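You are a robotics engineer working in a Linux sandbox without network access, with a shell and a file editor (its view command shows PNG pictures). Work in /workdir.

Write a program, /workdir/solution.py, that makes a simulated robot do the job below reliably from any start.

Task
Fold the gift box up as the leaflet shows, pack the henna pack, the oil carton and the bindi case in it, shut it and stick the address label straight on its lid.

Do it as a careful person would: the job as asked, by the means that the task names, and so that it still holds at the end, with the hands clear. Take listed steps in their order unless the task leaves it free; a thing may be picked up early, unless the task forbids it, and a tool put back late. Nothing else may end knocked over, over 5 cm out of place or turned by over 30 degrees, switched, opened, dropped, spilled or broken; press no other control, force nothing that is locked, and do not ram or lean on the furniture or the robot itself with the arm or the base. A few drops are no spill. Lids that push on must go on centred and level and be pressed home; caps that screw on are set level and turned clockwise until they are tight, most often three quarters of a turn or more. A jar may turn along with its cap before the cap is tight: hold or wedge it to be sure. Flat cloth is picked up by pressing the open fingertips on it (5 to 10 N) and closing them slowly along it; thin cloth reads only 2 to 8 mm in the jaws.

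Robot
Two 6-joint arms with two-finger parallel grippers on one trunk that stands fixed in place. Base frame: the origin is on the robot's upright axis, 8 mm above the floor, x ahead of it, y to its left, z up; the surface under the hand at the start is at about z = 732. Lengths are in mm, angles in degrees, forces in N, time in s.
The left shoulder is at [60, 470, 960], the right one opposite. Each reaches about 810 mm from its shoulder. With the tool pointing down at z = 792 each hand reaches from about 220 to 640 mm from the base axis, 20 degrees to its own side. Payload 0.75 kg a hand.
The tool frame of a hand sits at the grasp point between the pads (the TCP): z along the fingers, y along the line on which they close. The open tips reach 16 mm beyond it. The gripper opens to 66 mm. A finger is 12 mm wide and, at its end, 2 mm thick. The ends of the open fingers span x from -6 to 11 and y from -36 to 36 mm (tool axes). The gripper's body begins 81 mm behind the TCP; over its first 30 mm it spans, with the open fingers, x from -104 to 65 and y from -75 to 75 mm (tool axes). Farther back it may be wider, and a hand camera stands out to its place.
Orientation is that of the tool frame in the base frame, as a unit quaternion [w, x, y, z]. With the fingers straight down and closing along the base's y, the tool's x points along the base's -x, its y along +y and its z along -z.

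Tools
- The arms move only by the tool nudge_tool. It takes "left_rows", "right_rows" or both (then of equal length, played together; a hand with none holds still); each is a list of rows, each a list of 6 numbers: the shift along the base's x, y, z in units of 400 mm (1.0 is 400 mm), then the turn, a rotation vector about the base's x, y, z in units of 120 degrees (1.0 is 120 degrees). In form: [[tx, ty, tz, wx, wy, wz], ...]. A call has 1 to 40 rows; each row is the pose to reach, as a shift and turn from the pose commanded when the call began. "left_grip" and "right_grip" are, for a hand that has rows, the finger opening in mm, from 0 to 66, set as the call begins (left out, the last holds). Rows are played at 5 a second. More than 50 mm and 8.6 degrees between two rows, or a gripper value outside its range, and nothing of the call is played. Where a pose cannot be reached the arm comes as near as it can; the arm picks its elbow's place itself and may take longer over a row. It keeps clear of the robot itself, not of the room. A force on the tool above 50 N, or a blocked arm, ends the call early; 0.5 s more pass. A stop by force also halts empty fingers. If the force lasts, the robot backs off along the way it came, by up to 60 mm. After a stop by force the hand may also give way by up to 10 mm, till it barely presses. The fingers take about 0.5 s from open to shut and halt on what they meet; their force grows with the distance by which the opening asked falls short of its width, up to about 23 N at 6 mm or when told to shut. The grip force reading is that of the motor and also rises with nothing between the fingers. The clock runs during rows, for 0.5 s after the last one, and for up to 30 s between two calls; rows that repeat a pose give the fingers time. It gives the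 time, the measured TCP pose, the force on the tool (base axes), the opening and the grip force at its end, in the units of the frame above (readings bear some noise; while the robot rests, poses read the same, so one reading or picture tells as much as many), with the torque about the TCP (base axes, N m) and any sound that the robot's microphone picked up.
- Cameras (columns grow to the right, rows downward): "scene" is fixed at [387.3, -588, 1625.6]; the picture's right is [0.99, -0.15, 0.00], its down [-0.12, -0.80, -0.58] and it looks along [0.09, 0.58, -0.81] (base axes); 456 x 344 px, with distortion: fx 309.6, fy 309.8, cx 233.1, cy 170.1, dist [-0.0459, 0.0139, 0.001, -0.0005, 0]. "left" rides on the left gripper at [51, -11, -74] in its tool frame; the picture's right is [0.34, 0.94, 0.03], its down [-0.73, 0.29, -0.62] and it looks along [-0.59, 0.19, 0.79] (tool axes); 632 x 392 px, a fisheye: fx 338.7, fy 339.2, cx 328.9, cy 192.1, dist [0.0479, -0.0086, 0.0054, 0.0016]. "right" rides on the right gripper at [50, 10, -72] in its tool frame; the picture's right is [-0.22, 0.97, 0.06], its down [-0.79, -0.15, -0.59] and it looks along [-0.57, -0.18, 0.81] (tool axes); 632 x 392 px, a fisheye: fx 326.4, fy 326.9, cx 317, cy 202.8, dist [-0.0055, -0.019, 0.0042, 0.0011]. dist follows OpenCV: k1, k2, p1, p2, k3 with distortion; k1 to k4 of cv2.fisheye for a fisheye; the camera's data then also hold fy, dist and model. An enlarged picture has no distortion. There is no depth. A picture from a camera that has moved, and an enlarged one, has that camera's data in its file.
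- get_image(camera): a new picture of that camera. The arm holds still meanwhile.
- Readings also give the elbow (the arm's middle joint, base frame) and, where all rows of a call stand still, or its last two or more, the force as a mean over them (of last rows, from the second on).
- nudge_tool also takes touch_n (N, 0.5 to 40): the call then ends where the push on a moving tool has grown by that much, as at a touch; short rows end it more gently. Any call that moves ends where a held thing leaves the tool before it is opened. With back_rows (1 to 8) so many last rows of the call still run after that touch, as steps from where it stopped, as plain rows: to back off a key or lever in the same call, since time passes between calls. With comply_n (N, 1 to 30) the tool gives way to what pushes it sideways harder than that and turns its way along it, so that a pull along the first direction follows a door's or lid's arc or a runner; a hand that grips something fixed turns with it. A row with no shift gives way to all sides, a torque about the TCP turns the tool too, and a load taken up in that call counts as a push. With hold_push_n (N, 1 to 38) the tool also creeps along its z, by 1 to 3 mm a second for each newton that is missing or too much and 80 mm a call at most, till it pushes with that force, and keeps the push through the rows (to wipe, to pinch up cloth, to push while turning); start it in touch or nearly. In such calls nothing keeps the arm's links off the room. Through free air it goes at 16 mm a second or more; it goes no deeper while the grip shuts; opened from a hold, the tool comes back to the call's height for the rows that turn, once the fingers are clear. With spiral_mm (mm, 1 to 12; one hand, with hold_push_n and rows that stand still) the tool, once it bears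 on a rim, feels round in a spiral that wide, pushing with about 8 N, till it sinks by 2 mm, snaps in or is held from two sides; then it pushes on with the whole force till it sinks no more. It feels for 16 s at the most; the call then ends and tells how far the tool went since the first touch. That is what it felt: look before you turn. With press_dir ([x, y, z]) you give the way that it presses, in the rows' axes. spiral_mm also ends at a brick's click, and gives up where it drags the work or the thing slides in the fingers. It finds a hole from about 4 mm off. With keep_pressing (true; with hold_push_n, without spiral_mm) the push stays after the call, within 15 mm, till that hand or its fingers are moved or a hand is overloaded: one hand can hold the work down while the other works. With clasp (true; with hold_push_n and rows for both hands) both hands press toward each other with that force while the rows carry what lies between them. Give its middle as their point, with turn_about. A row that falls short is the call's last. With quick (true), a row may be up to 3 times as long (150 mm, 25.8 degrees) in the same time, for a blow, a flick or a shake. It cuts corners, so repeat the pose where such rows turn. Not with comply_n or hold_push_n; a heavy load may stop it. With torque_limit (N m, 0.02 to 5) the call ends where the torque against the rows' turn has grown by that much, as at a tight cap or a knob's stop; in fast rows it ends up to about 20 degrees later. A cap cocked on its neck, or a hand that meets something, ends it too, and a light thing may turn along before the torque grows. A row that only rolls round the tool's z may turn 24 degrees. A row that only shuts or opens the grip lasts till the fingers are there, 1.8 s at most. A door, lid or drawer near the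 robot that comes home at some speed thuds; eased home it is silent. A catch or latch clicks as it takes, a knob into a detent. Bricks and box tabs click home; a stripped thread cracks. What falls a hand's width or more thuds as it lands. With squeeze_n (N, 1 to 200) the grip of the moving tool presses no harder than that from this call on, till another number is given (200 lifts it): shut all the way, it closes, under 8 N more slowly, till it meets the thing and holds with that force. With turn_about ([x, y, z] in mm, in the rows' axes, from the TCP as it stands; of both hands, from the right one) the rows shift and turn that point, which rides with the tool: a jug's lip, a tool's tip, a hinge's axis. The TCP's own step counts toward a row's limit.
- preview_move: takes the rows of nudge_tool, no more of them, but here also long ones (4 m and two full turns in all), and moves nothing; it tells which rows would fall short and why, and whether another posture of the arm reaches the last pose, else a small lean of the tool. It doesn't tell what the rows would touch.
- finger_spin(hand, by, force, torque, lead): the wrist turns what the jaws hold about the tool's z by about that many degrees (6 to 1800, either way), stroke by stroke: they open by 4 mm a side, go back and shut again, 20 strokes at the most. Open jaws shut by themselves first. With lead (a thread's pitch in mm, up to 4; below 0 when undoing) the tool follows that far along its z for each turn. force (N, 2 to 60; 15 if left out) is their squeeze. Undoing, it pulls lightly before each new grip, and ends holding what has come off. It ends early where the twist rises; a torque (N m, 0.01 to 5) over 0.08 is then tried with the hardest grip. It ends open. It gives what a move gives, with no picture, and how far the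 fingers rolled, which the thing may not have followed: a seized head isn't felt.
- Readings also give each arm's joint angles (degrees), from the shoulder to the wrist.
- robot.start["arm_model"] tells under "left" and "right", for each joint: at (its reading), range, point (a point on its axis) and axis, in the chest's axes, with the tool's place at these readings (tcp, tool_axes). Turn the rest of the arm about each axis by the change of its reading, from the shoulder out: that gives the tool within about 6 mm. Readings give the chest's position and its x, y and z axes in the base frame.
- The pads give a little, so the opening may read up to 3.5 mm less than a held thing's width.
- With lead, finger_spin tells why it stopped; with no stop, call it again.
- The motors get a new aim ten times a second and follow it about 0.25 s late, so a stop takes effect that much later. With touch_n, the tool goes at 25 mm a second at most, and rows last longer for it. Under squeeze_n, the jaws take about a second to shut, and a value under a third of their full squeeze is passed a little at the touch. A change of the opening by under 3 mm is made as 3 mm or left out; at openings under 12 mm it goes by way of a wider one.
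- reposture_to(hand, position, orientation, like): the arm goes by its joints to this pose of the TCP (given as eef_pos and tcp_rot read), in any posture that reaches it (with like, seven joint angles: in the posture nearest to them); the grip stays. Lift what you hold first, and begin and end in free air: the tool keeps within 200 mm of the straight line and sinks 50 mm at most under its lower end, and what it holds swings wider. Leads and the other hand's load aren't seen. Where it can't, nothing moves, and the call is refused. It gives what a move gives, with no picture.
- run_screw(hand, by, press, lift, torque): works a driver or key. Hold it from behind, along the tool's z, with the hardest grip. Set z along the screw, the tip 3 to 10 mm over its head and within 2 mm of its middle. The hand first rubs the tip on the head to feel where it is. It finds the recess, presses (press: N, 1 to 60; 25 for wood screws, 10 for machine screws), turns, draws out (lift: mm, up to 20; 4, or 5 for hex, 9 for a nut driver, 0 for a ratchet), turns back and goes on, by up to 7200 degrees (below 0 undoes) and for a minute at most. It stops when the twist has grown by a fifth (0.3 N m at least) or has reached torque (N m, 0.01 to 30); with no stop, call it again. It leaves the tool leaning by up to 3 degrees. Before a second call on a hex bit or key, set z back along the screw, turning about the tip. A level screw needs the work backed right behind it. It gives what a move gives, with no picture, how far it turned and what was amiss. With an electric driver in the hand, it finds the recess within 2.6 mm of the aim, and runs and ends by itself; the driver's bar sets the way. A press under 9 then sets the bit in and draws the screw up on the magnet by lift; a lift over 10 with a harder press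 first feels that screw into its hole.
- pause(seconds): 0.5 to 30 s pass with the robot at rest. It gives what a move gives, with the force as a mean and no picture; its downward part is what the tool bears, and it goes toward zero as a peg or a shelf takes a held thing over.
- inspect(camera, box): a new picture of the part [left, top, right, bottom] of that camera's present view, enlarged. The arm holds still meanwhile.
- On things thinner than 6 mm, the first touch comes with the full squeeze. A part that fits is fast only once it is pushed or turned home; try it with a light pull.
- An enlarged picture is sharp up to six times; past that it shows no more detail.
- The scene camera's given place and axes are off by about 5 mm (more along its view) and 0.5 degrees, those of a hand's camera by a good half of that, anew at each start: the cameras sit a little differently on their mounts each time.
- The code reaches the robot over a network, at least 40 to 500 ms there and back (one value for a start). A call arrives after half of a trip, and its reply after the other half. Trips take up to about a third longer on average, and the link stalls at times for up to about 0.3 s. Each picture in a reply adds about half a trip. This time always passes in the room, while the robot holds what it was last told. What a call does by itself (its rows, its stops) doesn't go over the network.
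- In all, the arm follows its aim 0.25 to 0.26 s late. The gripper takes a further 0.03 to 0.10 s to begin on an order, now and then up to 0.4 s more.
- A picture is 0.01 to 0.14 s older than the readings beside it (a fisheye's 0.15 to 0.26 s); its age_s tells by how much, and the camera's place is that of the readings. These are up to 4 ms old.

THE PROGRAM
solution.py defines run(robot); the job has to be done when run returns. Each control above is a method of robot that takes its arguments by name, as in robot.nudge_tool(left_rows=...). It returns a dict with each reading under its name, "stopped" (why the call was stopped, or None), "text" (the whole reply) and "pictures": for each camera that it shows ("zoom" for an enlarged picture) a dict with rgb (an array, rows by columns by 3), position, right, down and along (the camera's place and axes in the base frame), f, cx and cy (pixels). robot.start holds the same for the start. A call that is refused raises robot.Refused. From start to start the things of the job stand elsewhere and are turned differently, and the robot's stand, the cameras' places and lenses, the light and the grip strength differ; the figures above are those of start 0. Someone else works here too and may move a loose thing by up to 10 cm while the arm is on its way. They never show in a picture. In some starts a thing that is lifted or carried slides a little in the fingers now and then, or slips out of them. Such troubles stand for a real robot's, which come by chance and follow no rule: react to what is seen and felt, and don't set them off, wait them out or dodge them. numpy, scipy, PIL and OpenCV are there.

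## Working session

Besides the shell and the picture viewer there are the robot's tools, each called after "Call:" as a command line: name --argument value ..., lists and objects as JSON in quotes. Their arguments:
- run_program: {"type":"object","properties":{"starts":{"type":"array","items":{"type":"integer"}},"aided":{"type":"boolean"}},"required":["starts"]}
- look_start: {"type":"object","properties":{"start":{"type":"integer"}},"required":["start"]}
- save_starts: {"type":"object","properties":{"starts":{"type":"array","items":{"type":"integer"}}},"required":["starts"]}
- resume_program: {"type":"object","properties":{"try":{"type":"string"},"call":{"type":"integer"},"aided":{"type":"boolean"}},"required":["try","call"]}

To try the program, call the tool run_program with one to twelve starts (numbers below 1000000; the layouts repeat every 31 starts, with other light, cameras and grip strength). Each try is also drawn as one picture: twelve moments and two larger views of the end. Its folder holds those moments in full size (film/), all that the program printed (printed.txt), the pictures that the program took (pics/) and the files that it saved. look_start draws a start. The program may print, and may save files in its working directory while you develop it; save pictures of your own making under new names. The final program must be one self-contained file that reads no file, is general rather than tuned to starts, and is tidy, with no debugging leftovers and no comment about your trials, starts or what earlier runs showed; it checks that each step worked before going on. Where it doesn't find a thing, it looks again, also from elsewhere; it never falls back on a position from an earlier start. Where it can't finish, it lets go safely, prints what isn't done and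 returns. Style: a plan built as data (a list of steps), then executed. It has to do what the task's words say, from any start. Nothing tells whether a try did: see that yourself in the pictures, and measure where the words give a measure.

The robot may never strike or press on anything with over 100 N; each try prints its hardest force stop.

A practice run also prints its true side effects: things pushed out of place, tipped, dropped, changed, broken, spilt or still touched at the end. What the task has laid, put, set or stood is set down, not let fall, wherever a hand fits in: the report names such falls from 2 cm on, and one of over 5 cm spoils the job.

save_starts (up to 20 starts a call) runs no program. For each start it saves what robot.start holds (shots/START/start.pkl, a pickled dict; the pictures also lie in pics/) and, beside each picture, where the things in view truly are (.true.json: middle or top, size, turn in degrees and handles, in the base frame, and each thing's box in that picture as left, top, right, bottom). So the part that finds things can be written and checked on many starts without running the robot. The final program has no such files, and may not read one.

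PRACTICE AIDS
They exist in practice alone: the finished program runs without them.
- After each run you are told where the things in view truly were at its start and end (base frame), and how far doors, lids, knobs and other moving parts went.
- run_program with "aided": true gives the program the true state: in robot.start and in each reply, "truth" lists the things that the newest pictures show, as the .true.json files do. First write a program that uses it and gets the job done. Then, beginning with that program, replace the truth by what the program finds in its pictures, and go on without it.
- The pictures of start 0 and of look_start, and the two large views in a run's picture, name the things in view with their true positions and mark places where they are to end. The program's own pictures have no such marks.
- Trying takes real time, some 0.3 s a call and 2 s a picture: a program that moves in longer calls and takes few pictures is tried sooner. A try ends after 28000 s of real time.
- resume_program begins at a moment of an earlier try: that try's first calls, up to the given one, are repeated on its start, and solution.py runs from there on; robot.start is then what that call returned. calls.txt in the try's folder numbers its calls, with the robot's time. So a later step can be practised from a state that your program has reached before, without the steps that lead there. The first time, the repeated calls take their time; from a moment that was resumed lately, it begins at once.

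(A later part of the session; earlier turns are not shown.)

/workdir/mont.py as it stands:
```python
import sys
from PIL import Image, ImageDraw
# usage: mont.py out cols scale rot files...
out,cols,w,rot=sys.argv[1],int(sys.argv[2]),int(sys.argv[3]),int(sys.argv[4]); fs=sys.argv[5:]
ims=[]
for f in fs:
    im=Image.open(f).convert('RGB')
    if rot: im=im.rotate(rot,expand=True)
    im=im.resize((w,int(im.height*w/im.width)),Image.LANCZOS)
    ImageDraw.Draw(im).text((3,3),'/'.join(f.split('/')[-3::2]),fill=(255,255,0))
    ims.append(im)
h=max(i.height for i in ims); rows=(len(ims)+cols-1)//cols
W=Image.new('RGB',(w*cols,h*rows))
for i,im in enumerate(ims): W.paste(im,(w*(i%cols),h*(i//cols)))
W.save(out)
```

```bash
cd /workdir; cat > dev/kin.py <<'E'
import numpy as np, pickle, json, cv2
from scipy.spatial.transform import Rotation as Rot
SIDE={'left':-1.0,'right':1.0}
def rx(a):
    c,s=np.cos(np.radians(a)),np.sin(np.radians(a)); return np.array([[1,0,0],[0,c,-s],[0,s,c]])
def ry(a):
    c,s=np.cos(np.radians(a)),np.sin(np.radians(a)); return np.array([[c,0,s],[0,1,0],[-s,0,c]])
def rz(a):
    c,s=np.cos(np.radians(a)),np.sin(np.radians(a)); return np.array([[c,-s,0],[s,c,0],[0,0,1]])
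def Rq(q): return Rot.from_quat([q[1],q[2],q[3],q[0]]).as_matrix()
def rvec(R): return np.degrees(Rot.from_matrix(R).as_rotvec())
def rmat(v): return Rot.from_rotvec(np.radians(v)).as_matrix()
DOWN=ry(180)
UP,FORE,HAND,OFF=305.94,300.0,199.8,11.31
def shoulder(h): return np.array([60.0,-470.0*SIDE[h],960.0])
def fk(h,q,full=False):
    s=SIDE[h]; A=rz(s*q[0]); S=shoulder(h)
    E=S+A@ry(q[1]+OFF)[:,2]*UP
    F=A@ry(q[1]+q[2]); W=E+F[:,2]*FORE
    G=F@rz(s*q[3]); R=G@ry(q[4])@rz(s*q[5]); p=W+R[:,2]*HAND
    if not full: return p,R
    return p,R,np.array([S,S,E,W,W,W]),np.array([[0,0,s],A[:,1],A[:,1],s*F[:,2],G[:,1],s*R[:,2]])
def ik(h,p,R,like=None):
    s=SIDE[h]; W=p-R[:,2]*HAND-shoulder(h)
    az=np.degrees(np.arctan2(W[1],W[0])); r=np.hypot(W[0],W[1]); d=np.linalg.norm(W)
    a=np.degrees(np.arccos(np.clip((UP**2+d*d-FORE**2)/(2*UP*d),-1,1)))
    b=np.degrees(np.arccos(np.clip((d*d-UP**2-FORE**2)/(2*UP*FORE),-1,1)))
    q1=np.degrees(np.arctan2(r,W[2]))-a-OFF; q2=b+OFF
    M=(rz(az)@ry(q1+q2)).T@R
    q4=np.degrees(np.arccos(np.clip(M[2,2],-1,1))); q3=np.degrees(np.arctan2(M[1,2],M[0,2])); q5=np.degrees(np.arctan2(M[2,1],-M[2,0]))
    return np.array([s*az,q1,q2,s*q3,q4,s*q5])
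def joints(o,h): return np.array(o[h+'_joint angles'],float)[[0,1,3,4,5,6]]
E
cat > dev/base1.py <<'E'
class B:
    def __init__(s,robot):
        s.r=robot; s.last=robot.start; s.log=[]; s.pics=[]
        s.cmd={h:(np.array(robot.start[h+'_eef_pos'],float),Rq(robot.start[h+'_tcp_rot'])) for h in('left','right')}
    def notes(s,o):
        return [l for l in o['text'].split('\n') if not l.startswith(('clock','left_','right_','chest','left joints','right joints'))]
    def go(s,left=None,right=None,step=40,astep=8,hold=0,**kw):
        tg={h:t for h,t in(('left',left),('right',right)) if t is not None}
        n=1
        for h,(p,R) in tg.items():
            p0,R0=s.cmd[h]
            n=max(n,int(np.ceil(np.linalg.norm(np.array(p)-p0)/step)),int(np.ceil(np.linalg.norm(rvec(R@R0.T))/astep)))
        prev=dict(s.cmd)
        for h,(p,R) in tg.items():
            p0,R0=s.cmd[h]; d=(np.array(p)-p0)/400; w=rvec(R@R0.T)/120
            kw[h+'_rows']=[[float(x) for x in np.r_[d,w]*min(1,(i+1)/n)] for i in range(n+hold)]
            s.cmd[h]=(np.array(p,float),R)
        s.last=o=s.r.nudge_tool(**kw)
        s.log.append(dict(prev=prev,cmd=dict(s.cmd),hands=list(tg),o={k:v for k,v in o.items() if k!='pictures'}))
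        for h in tg:
            print(h[0],'cmd',s.cmd[h][0].round(1),'err',(o[h+'_eef_pos']-s.cmd[h][0]).round(1),'qerr',(joints(o,h)-ik(h,*s.cmd[h])).round(1),'F',o[h+'_contact_force'],o['stopped'] or '',s.notes(o) or '')
        return o
    def pic(s,c,box=None):
        o=s.r.get_image(camera=c) if box is None else s.r.inspect(camera=c,box=[int(x) for x in box])
        p=dict(list(o['pictures'].values())[0]); p['cam']=c; p['truth']=o.get('truth'); p['o']={k:v for k,v in s.last.items() if k!='pictures'}; p['keys']=list(o)
        s.pics.append(p); return p
    def save(s):
        pickle.dump(dict(log=s.log,pics=s.pics),open('data.pkl','wb'))
def proj(c,P):
    P=np.atleast_2d(P)-c['position']; x=P@c['right']; y=P@c['down']; z=P@c['along']
    return np.c_[c['cx']+c['f']*x/z,c['cy']+c['f']*y/z]
E
cat dev/kin.py dev/base1.py > solution.py; cat >> solution.py <<'E'
def run(robot):
    b=B(robot); T={t['name']:t for t in robot.start['truth']}
    c=np.array(T['gift box']['centre']); yaw=T['gift box']['yaw']+90
    home={'left':([330,420,1020],rz(-10)*1@DOWN),'right':([330,-420,1020],rz(10)@DOWN)}
    b.go(**home)
    sc=robot.start['pictures']['scene']
    for uv,w in(((70,0),260),((0,130),120),((0,-130),120),((170,0),140),((-40,0),120)):
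        m=c+rz(yaw)@[uv[0],uv[1],0]; u=proj(sc,m+np.array([[w,0,0],[-w,0,0],[0,w,0],[0,-w,0]]))
        b.pic('scene',np.r_[u.min(0),u.max(0)])
    rng=np.random.default_rng(1)
    for h in('left','right'):
        s=SIDE[h]
        for i in range(12):
            R=rz(s*rng.uniform(-10,110))@ry(rng.uniform(-30,25))@rx(rng.uniform(-20,20))@DOWN
            al=R@np.array([-0.35,0,0.93]); p=c+rz(yaw)@[50,0,0]-al*rng.uniform(130,220)
            p[2]=max(p[2],c[2]+90)
            b.go(**{h:(p,R)},hold=2); b.pic(h)
        p=c+[0,0,100]; R=rz(s*60)@DOWN
        b.go(**{h:(p,R)})
        for ax in range(3):
            for d in (3,3,3,3,-3,-3,-3,-3):
                p=p.copy(); p[ax]+=d; b.go(**{h:(p,R)})
        b.go(**{h:home[h]})
    b.save()
E
```

```text
(no output)
```

Call:
run_program --starts '[2]' --aided true

```text
start 2: the program ran to its end; ended at 121 s after 106 calls; force stops 0; side effects: none; picture: runs/004_start2/film.png
truly, at the start (base frame, mm): gift box middle [312.0, -44.0, 734.0], turned -92.0 degrees; henna pack middle [542.0, 218.0, 749.0], turned 53.0 degrees; gift box inside top [316.0, -44.0, 736.0], turned -92.0 degrees; oil carton middle [458.0, 249.0, 752.0], turned 137.0 degrees; bindi case middle [383.0, 272.0, 748.0], turned -21.0 degrees; address label middle [319.0, -390.0, 808.0], turned -98.0 degrees; gift box left inner wall middle [319.0, 129.0, 734.0], turned to -0.0 degrees (shut 90.0, open 0.0); gift box left wall top middle [318.0, 100.0, 734.0], turned to -0.0 degrees (shut 90.0, open 0.0); gift board middle [457.0, 234.0, 737.0], turned -110.0 degrees; gift box left back ear middle [393.0, 60.0, 734.0], turned to 0.0 degrees (shut 90.0, open 0.0); gift box left outer wall middle [317.0, 71.0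, 734.0], turned to -0.0 degrees (shut 90.0, open 0.0); gift box left lid wing middle [471.0, 46.0, 734.0], turned to 0.0 degrees (shut 90.0, open 0.0); gift box left front ear middle [240.0, 66.0, 734.0], turned to -0.0 degrees (shut 90.0, open 0.0); gift box back wall middle [391.0, -47.0, 734.0], turned to -0.0 degrees (shut 90.0, open 0.0); gift box lid middle [467.0, -50.0, 734.0], turned to -0.0 degrees (shut 90.0, open 0.0); gift box front wall middle [235.0, -42.0, 734.0], turned to 0.0 degrees (shut 90.0, open 0.0)
truly, at the end (base frame, mm): gift box middle [312.0, -44.0, 734.0], turned -92.0 degrees; henna pack middle [542.0, 218.0, 749.0], turned 53.0 degrees; gift box inside top [316.0, -44.0, 736.0], turned -92.0 degrees; oil carton middle [458.0, 249.0, 752.0], turned 137.0 degrees; bindi case middle [383.0, 272.0, 748.0], turned -21.0 degrees; address label middle [319.0, -390.0, 808.0], turned -98.0 degrees; label feeder middle [363.0, -396.0, 770.0], turned -98.0 degrees; gift box right inner wall middle [306.0, -218.0, 734.0], turned to -0.0 degrees (shut 90.0, open 0.0); gift box right wall top middle [307.0, -189.0, 734.0], turned to -0.0 degrees (shut 90.0, open 0.0); gift box right outer wall middle [308.0, -159.0, 734.0], turned to -0.0 degrees (shut 90.0, open 0.0); gift box right back ear middle [385.0, -154.0, 734.0], turned to 0.0 degrees (shut 90.0, open 0.0); gift box right front ear middle [232.0, -149.0, 734.0], turned to -0.0 degrees (shut 90.0, open 0.0); gift box right lid wing middle [464.0, -146.0, 734.0], turned to 0.0 degrees (shut 90.0, open 0.0); gift board middle [457.0, 234.0, 737.0], turned -110.0 degrees
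truly, parts that move: gift box left inner wall turns from 90 (shut) to 0 (open) degrees: -0 at the start, -0 to -0 on the way, -0 at the end; gift box left wall top turns from 90 (shut) to 0 (open) degrees: -0 at the start, -0 to -0 on the way, -0 at the end; gift box left back ear turns from 90 (shut) to 0 (open) degrees: 0 at the start, 0 to 0 on the way, 0 at the end; gift box left outer wall turns from 90 (shut) to 0 (open) degrees: -0 at the start, -0 to -0 on the way, -0 at the end; gift box left lid wing turns from 90 (shut) to 0 (open) degrees: 0 at the start, 0 to 0 on the way, 0 at the end; gift box left front ear turns from 90 (shut) to 0 (open) degrees: -0 at the start, -0 to -0 on the way, -0 at the end; gift box back wall turns from 90 (shut) to 0 (open) degrees: -0 at the start, -0 to -0 on the way, -0 at the end; gift box lid turns from 90 (shut) to 0 (open) degrees: -0 at the start, -0 to -0 on the way, -0 at the end
.    9.1 -29.1] qerr [ 3.   2.4  2.   1.1 -3.4 39.3] F [-3.6, -4.5, 1.3]  
r cmd [321. -44. 834.] err [-27.6   9.  -28.9] qerr [ 2.9  2.3  2.1  1.1 -3.4 39.3] F [-3.4, -6.0, 0.6]  
r cmd [324. -44. 834.] err [-27.7   9.  -28.4] qerr [ 2.9  2.2  2.   1.1 -3.3 39.2] F [-3.6, -5.3, 1.9]  
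r cmd [321. -44. 834.] err [-24.5   9.  -28.4] qerr [ 2.6  2.6  1.5  1.1 -3.1 38.9] F [-0.8, -1.6, 0.7]  
r cmd [318. -44. 834.] err [-21.6   9.  -29.7] qerr [ 2.3  2.9  1.2  1.1 -3.2 38.8] F [1.8, 3.6, -0.1]  
r cmd [315. -44. 834.] err [-21.4   8.7 -31.6] qerr [ 2.3  3.2  1.   1.1 -3.2 38.7] F [2.6, 4.0, 0.0]  
r cmd [312. -44. 834.] err [-22.    9.1 -32.5] qerr [ 2.4  3.4  0.7  1.1 -3.1 38.8] F [2.9, 3.6, -1.1]  
r cmd [312. -41. 834.] err [-23.7   6.  -32.7] qerr [ 2.3  3.   1.7  1.1 -3.3 38.8] F [-1.8, -3.6, -0.5]  
r cmd [312. -38. 834.] err [-24.    6.6 -29.7] qerr [ 2.5  2.5  1.9  1.1 -3.3 38.9] F [-2.5, -6.8, 1.1]  
r cmd [312. -35. 834.] err [-23.5   6.2 -28.4] qerr [ 2.4  2.2  2.   1.1 -3.3 38.8] F [-3.1, -7.0, 0.9]  
r cmd [312. -32. 834.] err [-22.9   6.3 -28.1] qerr [ 2.2  2.2  1.9  1.1 -3.3 38.7] F [-2.6, -6.4, 0.3]  
r cmd [312. -35. 834.] err [-22.2  10.  -28.1] qerr [ 2.4  2.7  1.   1.1 -3.1 38.9] F [0.6, -0.3, 0.8]  
r cmd [312. -38. 834.] err [-24.   10.2 -31.9] qerr [ 2.6  3.2  0.9  1.1 -3.2 39.1] F [2.0, 2.8, -0.9]  
r cmd [312. -41. 834.] err [-25.8   9.9 -35.4] qerr [ 2.7  3.7  0.8  1.1 -3.1 39.2] F [3.0, 5.4, -1.1]  
r cmd [312. -44. 834.] err [-27.   10.3 -37.8] qerr [ 2.9  4.   0.8  1.1 -3.2 39.3] F [2.5, 6.7, -2.4]  
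r cmd [312. -44. 837.] err [-27.   10.1 -38.4] qerr [ 2.9  3.9  1.   1.1 -3.4 39.3] F [2.2, 5.7, -2.0]  
r cmd [312. -44. 840.] err [-27.6   9.  -39.5] qerr [ 2.9  4.   1.1  1.1 -3.3 39.3] F [1.5, 3.0, -2.4]  
r cmd [312. -44. 843.] err [-28.    8.5 -40.1] qerr [ 3.   4.   1.3  1.1 -3.3 39.3] F [0.7, 4.1, -2.9]  
r cmd [312. -44. 846.] err [-28.1   8.5 -40.2] qerr [ 3.   3.9  1.5  1.1 -3.5 39.3] F [1.1, 3.1, -2.3]  
r cmd [312. -44. 843.] err [-28.    8.7 -37.2] qerr [ 3.   3.6  1.3  1.1 -3.1 39.3] F [0.4, 1.7, -1.0]  
r cmd [312. -44. 840.] err [-27.2   9.7 -34.3] qerr [ 2.9  3.4  1.1  1.1 -3.1 39.3] F [0.0, 2.0, -0.2]  
r cmd [312. -44. 837.] err [-26.3  11.8 -31.6] qerr [ 2.9  3.1  1.   1.1 -3.3 39.3] F [1.7, 3.2, 0.0]  
r cmd [312. -44. 834.] err [-25.7  12.6 -28.9] qerr [ 2.9  2.9  0.9  1.1 -3.2 39.2] F [1.1, 2.0, 1.4]  
r cmd [ 330. -420. 1020.] err [-25.6  13.9 -28.2] qerr [ 3.6 -2.3  7.6  0.8 -4.  40.2] F [-0.2, -0.6, -3.3]
```

```bash
cd /workdir; sed -n 1,55p runs/004_start2/printed.txt | cut -c1-330
```

```text
l cmd [ 330.  420. 1020.] err [ 0.4 -3.6  5.1] qerr [ 0.1  0.1 -1.1  0.9  1.   0.3] F [4.7, -2.7, 2.1]  
r cmd [ 330. -420. 1020.] err [-0.2  1.4  5.2] qerr [-0.5  0.1 -1.1  1.1  1.3 -0.5] F [3.5, 0.0, 1.4]  
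l cmd [402.9 -18.  942.2] err [-11.8  90.7  15.2] qerr [-4.6 -6.9  5.8 -3.  -2.8  2.2] F [-3.5, 4.4, -0.8]  ['left hand out of reach, approached as far as the arm can: row 10 (row 10: joint 5 at its end (1 is at the shoulder); short by 17.0 mm and 2.0 degrees)']
l cmd [278.6 -42.1 877.2] err [-13.9  90.2   8.9] qerr [  0.1 -22.4  39.9  -5.9 -18.5  12.9] F [1.9, -4.9, -0.9]  
l cmd [263.4  47.9 847.8] err [-18.   89.4  15.3] qerr [ -1.  -15.5  23.  -23.5  -7.1  29.5] F [0.6, -4.0, -1.0]  
l cmd [353.7 -16.1 900.9] err [-17.8  90.8  15.1] qerr [ -3.  -34.6  61.1  -4.6 -29.5  -1.1] F [-4.3, 5.3, -0.8]  
l cmd [293.2  -8.9 865.2] err [-14.2  91.5  11. ] qerr [ -1.1 -16.   24.8  -8.1  -9.6  12.4] F [2.8, -4.8, -1.8]  
l cmd [342.4  77.8 911.2] err [-19.5  90.3   9.9] qerr [ -8.3 -15.7  21.8   7.6  -7.1  -5.8] F [1.1, -1.5, -2.2]  
l cmd [365.6 -16.9 885.2] err [-17.1  92.5  16.7] qerr [ -5.2 -35.8  63.8   4.2 -31.8   6. ] F [-3.4, 6.2, -0.5]  
l cmd [368.3 -48.3 873.4] err [-17.3  89.6  14.2] qerr [ -2.2 -19.8  33.5  -7.  -15.2  -0. ] F [-6.0, 7.7, -0.6]  
l cmd [335.5 -26.  942.6] err [-13.4  90.    6.6] qerr [ -3.2 -29.8  52.6   0.1 -27.3   6.9] F [4.6, -8.1, -0.3]  
l cmd [312.4 -46.7 859.3] err [-14.1  91.7  10.3] qerr [ -0.7 -20.4  35.7  -6.9 -15.    9.9] F [2.4, -5.1, 0.0]  
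l cmd [349.5 -40.2 885.8] err [-18.5  89.8  14.9] qerr [ -2.8 -27.1  47.    0.2 -25.1   6.7] F [-2.2, 3.1, 0.8]  
l cmd [361.6  29.8 915.4] err [-17.5  89.1   9.2] qerr [ -6.3 -19.2  30.5   4.2 -14.6  -0.4] F [3.1, -4.0, 0.7]  
l cmd [312. -44. 834.] err [-17.6  94.7  16.5] qerr [ -2.9 -24.3  42.   -0.5 -22.5   4.6] F [-2.7, 4.8, 0.4]  
l cmd [315. -44. 834.] err [-19.   92.   16.3] qerr [ -2.6 -24.3  42.2  -0.6 -22.9   5.1] F [-2.8, 5.0, 0.2]  
l cmd [318. -44. 834.] err [-19.8  91.7  15.4] qerr [ -2.5 -24.5  42.7  -0.6 -23.3   5.3] F [-3.1, 5.1, 0.5]  
l cmd [321. -44. 834.] err [-20.6  91.6  15.8] qerr [ -2.5 -24.7  43.2  -0.6 -23.5   5.2] F [-3.1, 4.3, 0.1]  
l cmd [324. -44. 834.] err [-19.6  92.   16.2] qerr [ -2.7 -24.9  43.6  -0.6 -23.7   5.1] F [-3.3, 4.6, 0.4]  
l cmd [321. -44. 834.] err [-16.6  92.   16.2] qerr [ -3.  -24.4  42.6  -0.6 -23.2   4.8] F [-0.1, 0.8, 0.8]  
l cmd [318. -44. 834.] err [-13.6  91.8  15.2] qerr [ -3.2 -24.   41.9  -0.6 -23.2   4.6] F [1.9, -1.9, 1.3]  
l cmd [315. -44. 834.] err [-13.5  91.4  14. ] qerr [ -3.2 -23.5  41.4  -0.6 -22.7   4.7] F [2.5, -2.6, -0.8]  
l cmd [312. -44. 834.] err [-14.2  92.   11.8] qerr [ -3.1 -23.1  40.9  -0.6 -22.5   4.8] F [2.8, -4.2, -0.1]  
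l cmd [312. -41. 834.] err [-16.1  91.9   8.6] qerr [ -2.9 -22.4  40.1  -0.6 -22.1   5. ] F [3.4, -5.2, -2.1]  
l cmd [312. -38. 834.] err [-17.2  90.9   8. ] qerr [ -2.8 -21.9  39.3  -0.6 -21.6   5.1] F [3.8, -5.4, -1.4]  
l cmd [312. -35. 834.] err [-18.9  90.6   8.6] qerr [ -2.7 -21.7  38.8  -0.6 -21.3   5.2] F [3.2, -6.0, -1.5]  
l cmd [312. -32. 834.] err [-18.9  90.1   9. ] qerr [ -2.6 -21.3  38.   -0.6 -20.9   5.2] F [2.2, -5.4, -1.5]  
l cmd [312. -35. 834.] err [-19.2  93.7   8.9] qerr [ -2.8 -22.2  39.5  -0.6 -21.5   5. ] F [-0.3, -0.2, -2.3]  
l cmd [312. -38. 834.] err [-18.4  94.9  10.7] qerr [ -2.9 -23.   40.6  -0.6 -22.    4.9] F [-0.9, 2.3, -1.9]  
l cmd [312. -41. 834.] err [-16.   94.2  15.9] qerr [ -3.  -23.8  41.   -0.6 -22.3   4.8] F [-2.2, 4.3, -0.2]  
l cmd [312. -44. 834.] err [-15.8  94.9  16.3] qerr [ -3.1 -24.3  42.   -0.6 -22.7   4.8] F [-3.4, 5.2, 0.7]  
l cmd [312. -44. 837.] err [-15.7  95.1  14.3] qerr [ -3.1 -24.1  42.1  -0.6 -22.9   4.8] F [-2.7, 4.2, 0.6]  
l cmd [312. -44. 840.] err [-15.8  94.8  12.5] qerr [ -3.1 -24.   42.   -0.6 -22.8   4.8] F [-1.3, 3.9, -1.0]  
l cmd [312. -44. 843.] err [-16.2  95.4   9.7] qerr [ -3.1 -23.8  42.3  -0.6 -22.9   4.8] F [-0.6, 3.6, -0.9]  
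l cmd [312. -44. 846.] err [-16.   95.2   8.7] qerr [ -3.1 -23.6  42.2  -0.6 -22.8   4.8] F [-1.0, 3.0, -1.1]  
l cmd [312. -44. 843.] err [-15.7  94.7  11.7] qerr [ -3.1 -23.8  41.9  -0.6 -22.5   4.8] F [-0.6, 0.5, -0.6]  
l cmd [312. -44. 840.] err [-14.9  93.2  14.7] qerr [ -3.1 -24.   41.6  -0.6 -22.5   4.8] F [0.5, 0.7, -0.6]  
l cmd [312. -44. 837.] err [-14.1  91.6  18.1] qerr [ -3.1 -24.1  41.4  -0.6 -22.6   4.8] F [1.2, -0.5, 1.4]  
l cmd [312. -44. 834.] err [-14.   91.2  19.3] qerr [ -3.1 -24.1  41.1  -0.6 -22.4   4.8] F [0.0, 0.9, 1.4]  
l cmd [ 330.  420. 1020.] err [-16.8  87.8  17.7] qerr [-20.1  -7.2   2.9   1.4  -0.6 -12.5] F [-2.1, -0.3, -2.7]  
r cmd [345.7 -72.  931.2] err [-0.2 -2.5  2.1] qerr [-0.3 -0.5  0.6  0.4 -0.1 -0. ] F [-3.9, -5.2, -1.2]  
r cmd [340.1 -22.8 866.7] err [-0.9 -2.  -0. ] qerr [-0.3 -1.2  2.5  0.8 -1.2 -0.4] F [-6.1, -9.5, -0.8]  
r cmd [404.1 -55.2 899.8] err [-43.4  17.3 -21.8] qerr [ 3.9 -1.2  5.3  2.6 -6.5 50.7] F [-3.0, -4.4, -0.4]  ['right hand out of reach, approached as far as the arm can: row 5 (row 5: the arm is stretched; short by 9.0 mm and 8.0 degrees)']
r cmd [ 232.5 -120.4  857. ] err [-27.3  18.9 -17.4] qerr [ 5.9  5.  -3.4 -1.   3.4 47.5] F [0.1, 4.3, -0.2]  ["right hand out of reach, approached as far as the arm can: row 11 (row 11: the arm would meet the robot's body; short by 13.0 mm and 6.0 degrees)"]
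r cmd [ 328.  -152.3  883.1] err [-35.   16.6 -15.1] qerr [ 6.3  0.9  2.  -3.8 -2.  50.3] F [-3.3, -3.5, -0.1]  
r cmd [323.4 -38.2 901.8] err [-28.4  17.8 -18.3] qerr [ 3.4  4.  -3.7  1.   2.2 44.5] F [-2.8, -9.1, -1.0]  
r cmd [ 377.3 -104.6  850.4] err [-33.   17.9 -26.3] qerr [ 4.6  2.1  1.9 -0.3 -2.7 45.7] F [4.8, 5.4, -1.4]  
r cmd [403.  -62.2 937.6] err [-32.5  11.2 -32.6] qerr [ 3.2 -0.8  5.9  0.1 -8.4 39.3] F [-3.3, -5.8, -0.8]  ['right hand out of reach, approached as far as the arm can: row 5 (row 5: the arm is stretched; short by 17.0 mm and 6.0 degrees)']
r cmd [ 354.7 -137.8  849.8] err [-38.1  12.9 -34.3] qerr [  5.3   0.6   8.1   4.7 -12.   35.5] F [3.8, 3.7, -2.7]  
r cmd [ 391.9 -149.9  828.7] err [-39.8  11.3 -29.8] qerr [  3.5  -0.7  10.2  10.2 -10.4  28.5] F [-4.7, -1.6, 1.4]  
r cmd [ 307.5 -106.   854.3] err [-37.1   5.  -38.5] qerr [ 7.   2.5  5.6 -9.5 -8.5 50.8] F [0.3, -1.8, -2.8]  
r cmd [ 245.3 -102.9  838.7] err [-20.8  12.8 -23.6] qerr [ 3.5  4.4 -0.7 -3.9 -1.2 45. ] F [0.5, 0.5, 1.6]  ["right hand out of reach, approached as far as the arm can: row 3 (row 3: the arm would meet the robot's body; short by 12.0 mm and 4.0 degrees)"]
r cmd [312. -44. 834.] err [-26.3   7.3 -28.5] qerr [ 2.8  2.1  2.2  0.8 -3.7 39.4] F [-3.1, -4.1, 1.3]  
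r cmd [315. -44. 834.] err [-28.4   9.4 -28.7] qerr [ 3.   2.4  1.9  1.1 -3.4 39.3] F [-4.6, -5.3, 1.9]  
r cmd [318. -44. 834.] err [-28.    9.1 -29.1] qerr [ 3.   2.4  2.   1.1 -3.4 39.3] F [-3.6, -4.5, 1.3]  
```

```bash
cd /workdir; cat > dev/cam.py <<'E'
def cam_R(c): return np.array([c['right'],c['down'],c['along']],float).T
def to_pixels(c,X):
    """camera-frame points to pixels"""
    x,y,z=X[...,0],X[...,1],X[...,2]; fy=c.get('fy',c['f']); m=c.get('model')
    if m=='fisheye':
        k=c['dist']; r=np.hypot(x,y)+1e-9; t=np.arctan2(r,z); t2=t*t
        g=t*(1+t2*(k[0]+t2*(k[1]+t2*(k[2]+t2*k[3]))))/r; a,b=x*g,y*g
    else:
        z=np.maximum(z,1e-3); a,b=x/z,y/z
        if m=='radial':
            k1,k2,p1,p2,k3=c['dist']; r2=a*a+b*b; g=1+r2*(k1+r2*(k2+r2*k3))
            a,b=a*g+2*p1*a*b+p2*(r2+2*a*a),b*g+p1*(r2+2*b*b)+2*p2*a*b
    return np.stack([c['cx']+c['f']*a,c['cy']+fy*b],-1)
def project(c,P): return to_pixels(c,(np.asarray(P,float)-c['position'])@cam_R(c))
def rectify(c,o,yaw,u0,u1,v0,v1,res):
    U,V=np.meshgrid(np.arange(u1,u0,-res),np.arange(v1,v0,-res),indexing='ij')
    P=np.stack([U,V,0*U],-1)@rz(yaw).T+o; px=project(c,P).astype(np.float32)
    return cv2.remap(np.asarray(c['rgb'],np.uint8),px[...,0],px[...,1],cv2.INTER_CUBIC)
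E
cat > dev/t1.py <<'E'
exec(open('dev/kin.py').read()); exec(open('dev/cam.py').read())
d=pickle.load(open('runs/004_start2/data.pkl','rb'))
print(d['pics'][0]['keys'],[p['rgb'].shape for p in d['pics'][:6]])
T={}
for p in d['pics']:
    for t in p['truth']: T[t['name']]=t
o=np.array([312.4,-44,735.7]); yaw=-2.15
for n in sorted(T):
    t=T[n]
    if 'pivot' in t: print(n,[(rz(-yaw)@(np.array(x)-o)).round(1).tolist() for x in [t['centre'],t['pivot']]+t.get('handles',[])])
    else: print(t)
res=0.3
im=rectify(d['pics'][0],o,yaw,-130,270,-220,220,res)
for u in range(-120,270,20):
    y=int((270-u)/res); cv2.line(im,(0,y),(15,y),(0,0,255)); cv2.putText(im,str(u),(18,y+4),0,0.4,(0,0,255))
for v in range(-200,220,20):
    x=int((220-v)/res); cv2.line(im,(x,0),(x,15),(0,0,255)); cv2.putText(im,str(v),(x-12,28),0,0.4,(0,0,255))
cv2.imwrite('pics/m.png',im[...,::-1])
E
python3 dev/t1.py; P=runs/004_start2/pics; python3 mont.py pics/m2.png 2 900 0 $(ls $P/*zoom.png | tail -4)
```

```text
['stopped', 'text', '2.72 times; it has an f, cx and cy of its own', 'truth', 'pictures'] [(347, 456, 3), (347, 456, 3), (347, 456, 3), (347, 456, 3), (347, 456, 3), (392, 632, 3)]
{'name': 'address label', 'centre': [319.0, -390.0, 808.0], 'size': [55.0, 78.0, 0.0], 'yaw': -98.0, 'tilt': 0, 'foot_top_z': [807.0, 809.0]}
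{'name': 'bindi case', 'centre': [383.0, 272.0, 748.0], 'size': [50.0, 40.0, 15.0], 'yaw': -21.0, 'tilt': 0, 'foot_top_z': [740.0, 755.0]}
{'name': 'gift board', 'centre': [457.0, 234.0, 737.0], 'size': [157.0, 249.0, 8.0], 'yaw': -110.0, 'tilt': 0, 'foot_top_z': [733.0, 740.0]}
{'name': 'gift box', 'centre': [312.0, -44.0, 734.0], 'size': [176.0, 103.0, 3.0], 'yaw': -92.0, 'tilt': 0, 'foot_top_z': [733.0, 736.0]}
gift box back wall [[78.7, -0.0, -1.7], [51.6, -0.1, -1.7]]
gift box front wall [[-77.4, -0.9, -1.7], [-51.4, 0.1, -1.7]]
{'name': 'gift box inside', 'top': [316.0, -44.0, 736.0], 'size': [132.0, 76.0], 'yaw': -92.0}
gift box left back ear [[76.6, 107.0, -1.7], [78.5, 85.0, -1.7], [73.0, 123.8, -1.7]]
gift box left front ear [[-76.5, 107.2, -1.7], [-78.6, 84.1, -1.7], [-73.1, 124.3, -1.7]]
gift box left inner wall [[0.1, 173.1, -1.7], [0.0, 148.1, -1.7], [-0.6, 192.1, -1.7]]
gift box left lid wing [[155.1, 95.9, -1.7], [152.8, 76.8, -1.7], [165.5, 113.3, -1.7]]
gift box left outer wall [[0.3, 115.1, -1.7], [0.3, 88.1, -1.7]]
gift box left wall top [[0.2, 144.1, -1.7], [0.3, 141.1, -1.7]]
gift box lid [[154.7, -0.2, -1.7], [104.7, -0.1, -1.7]]
gift box right back ear [[76.7, -107.2, -1.7], [78.8, -85.1, -1.7], [73.3, -124.3, -1.7]]
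gift box right front ear [[-76.4, -107.9, -1.7], [-78.3, -85.0, -1.7], [-72.8, -124.8, -1.7]]
gift box right inner wall [[0.1, -174.1, -1.7], [0.2, -148.1, -1.7], [0.8, -192.1, -1.7]]
gift box right lid wing [[155.3, -96.2, -1.7], [152.6, -77.3, -1.7], [166.0, -112.9, -1.7]]
gift box right outer wall [[-0.1, -115.1, -1.7], [-0.1, -89.1, -1.7]]
gift box right wall top [[0.0, -145.1, -1.7], [-0.1, -142.1, -1.7]]
{'name': 'henna pack', 'centre': [542.0, 218.0, 749.0], 'size': [125.0, 30.0, 17.0], 'yaw': 53.0, 'tilt': 0, 'foot_top_z': [740.0, 757.0]}
{'name': 'label feeder', 'centre': [363.0, -396.0, 770.0], 'size': [120.0, 118.0, 75.0], 'yaw': -98.0, 'tilt': 0, 'foot_top_z': [733.0, 808.0]}
{'name': 'oil carton', 'centre': [458.0, 249.0, 752.0], 'size': [67.0, 23.0, 23.0], 'yaw': 137.0, 'tilt': 0, 'foot_top_z': [740.0, 764.0]}
```

View /workdir/pics/m.png

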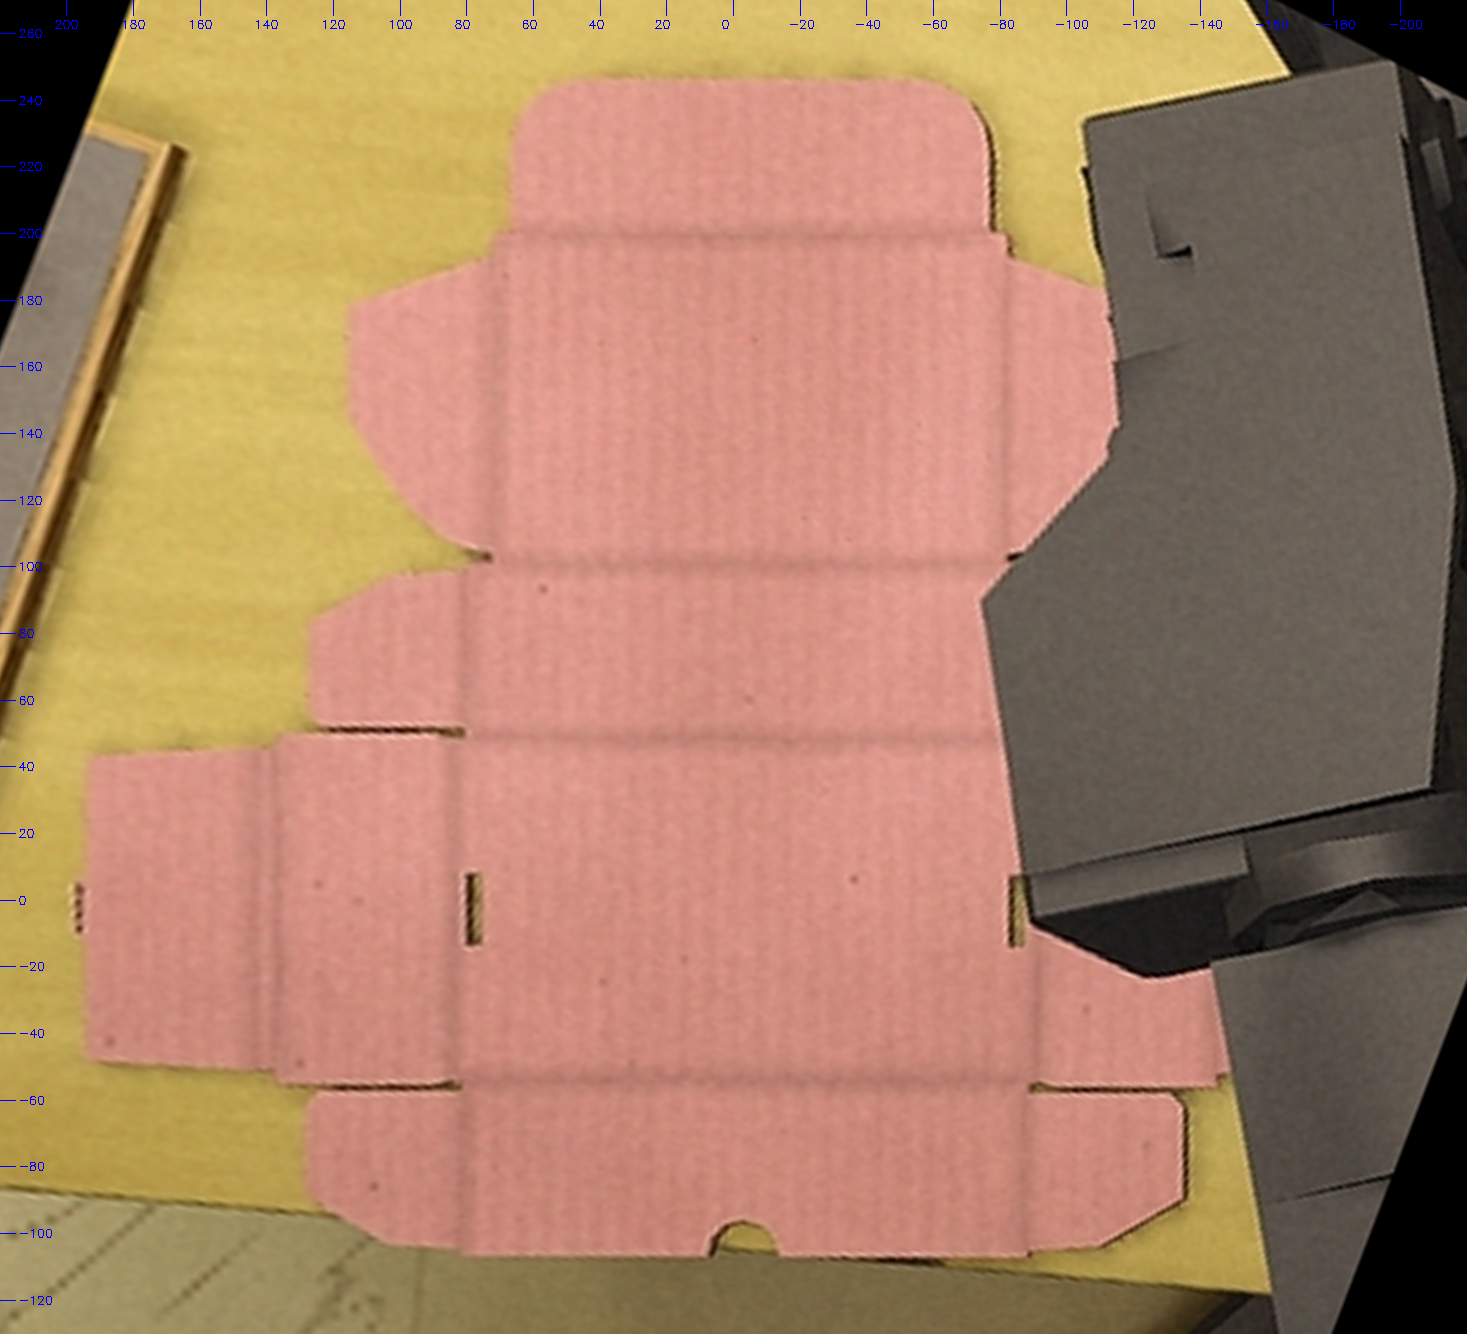

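View /workdir/pics/m2.png

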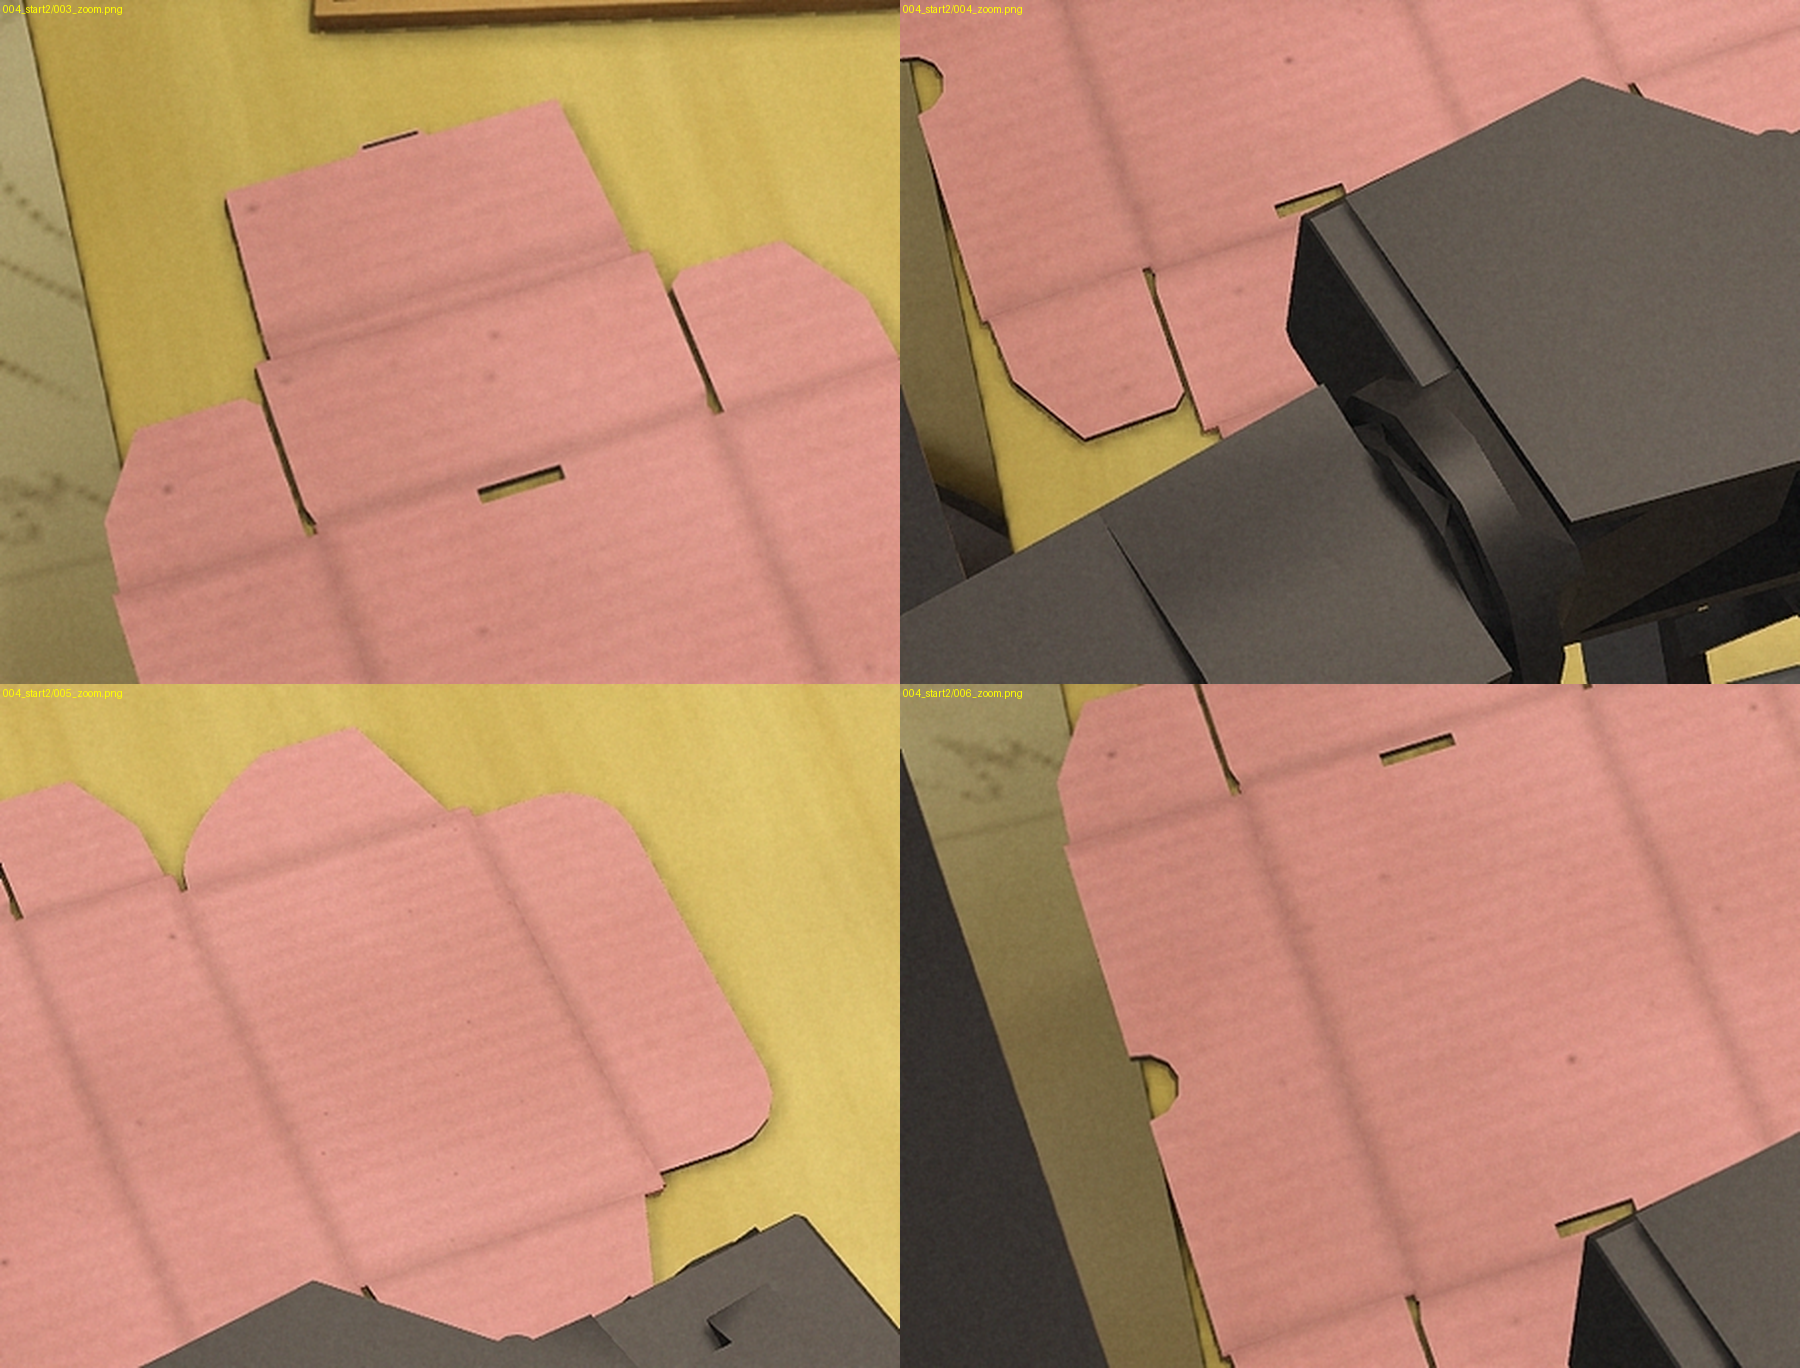

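```bash
cd /workdir; python3 mont.py pics/m.png 5 380 180 $(for i in $(seq 0 19); do echo shots/$i/pics/000_right.png; done) $(for i in $(seq 5 19); do echo shots/$i/pics/000_left.png; done)
```

```text
(no output)
```

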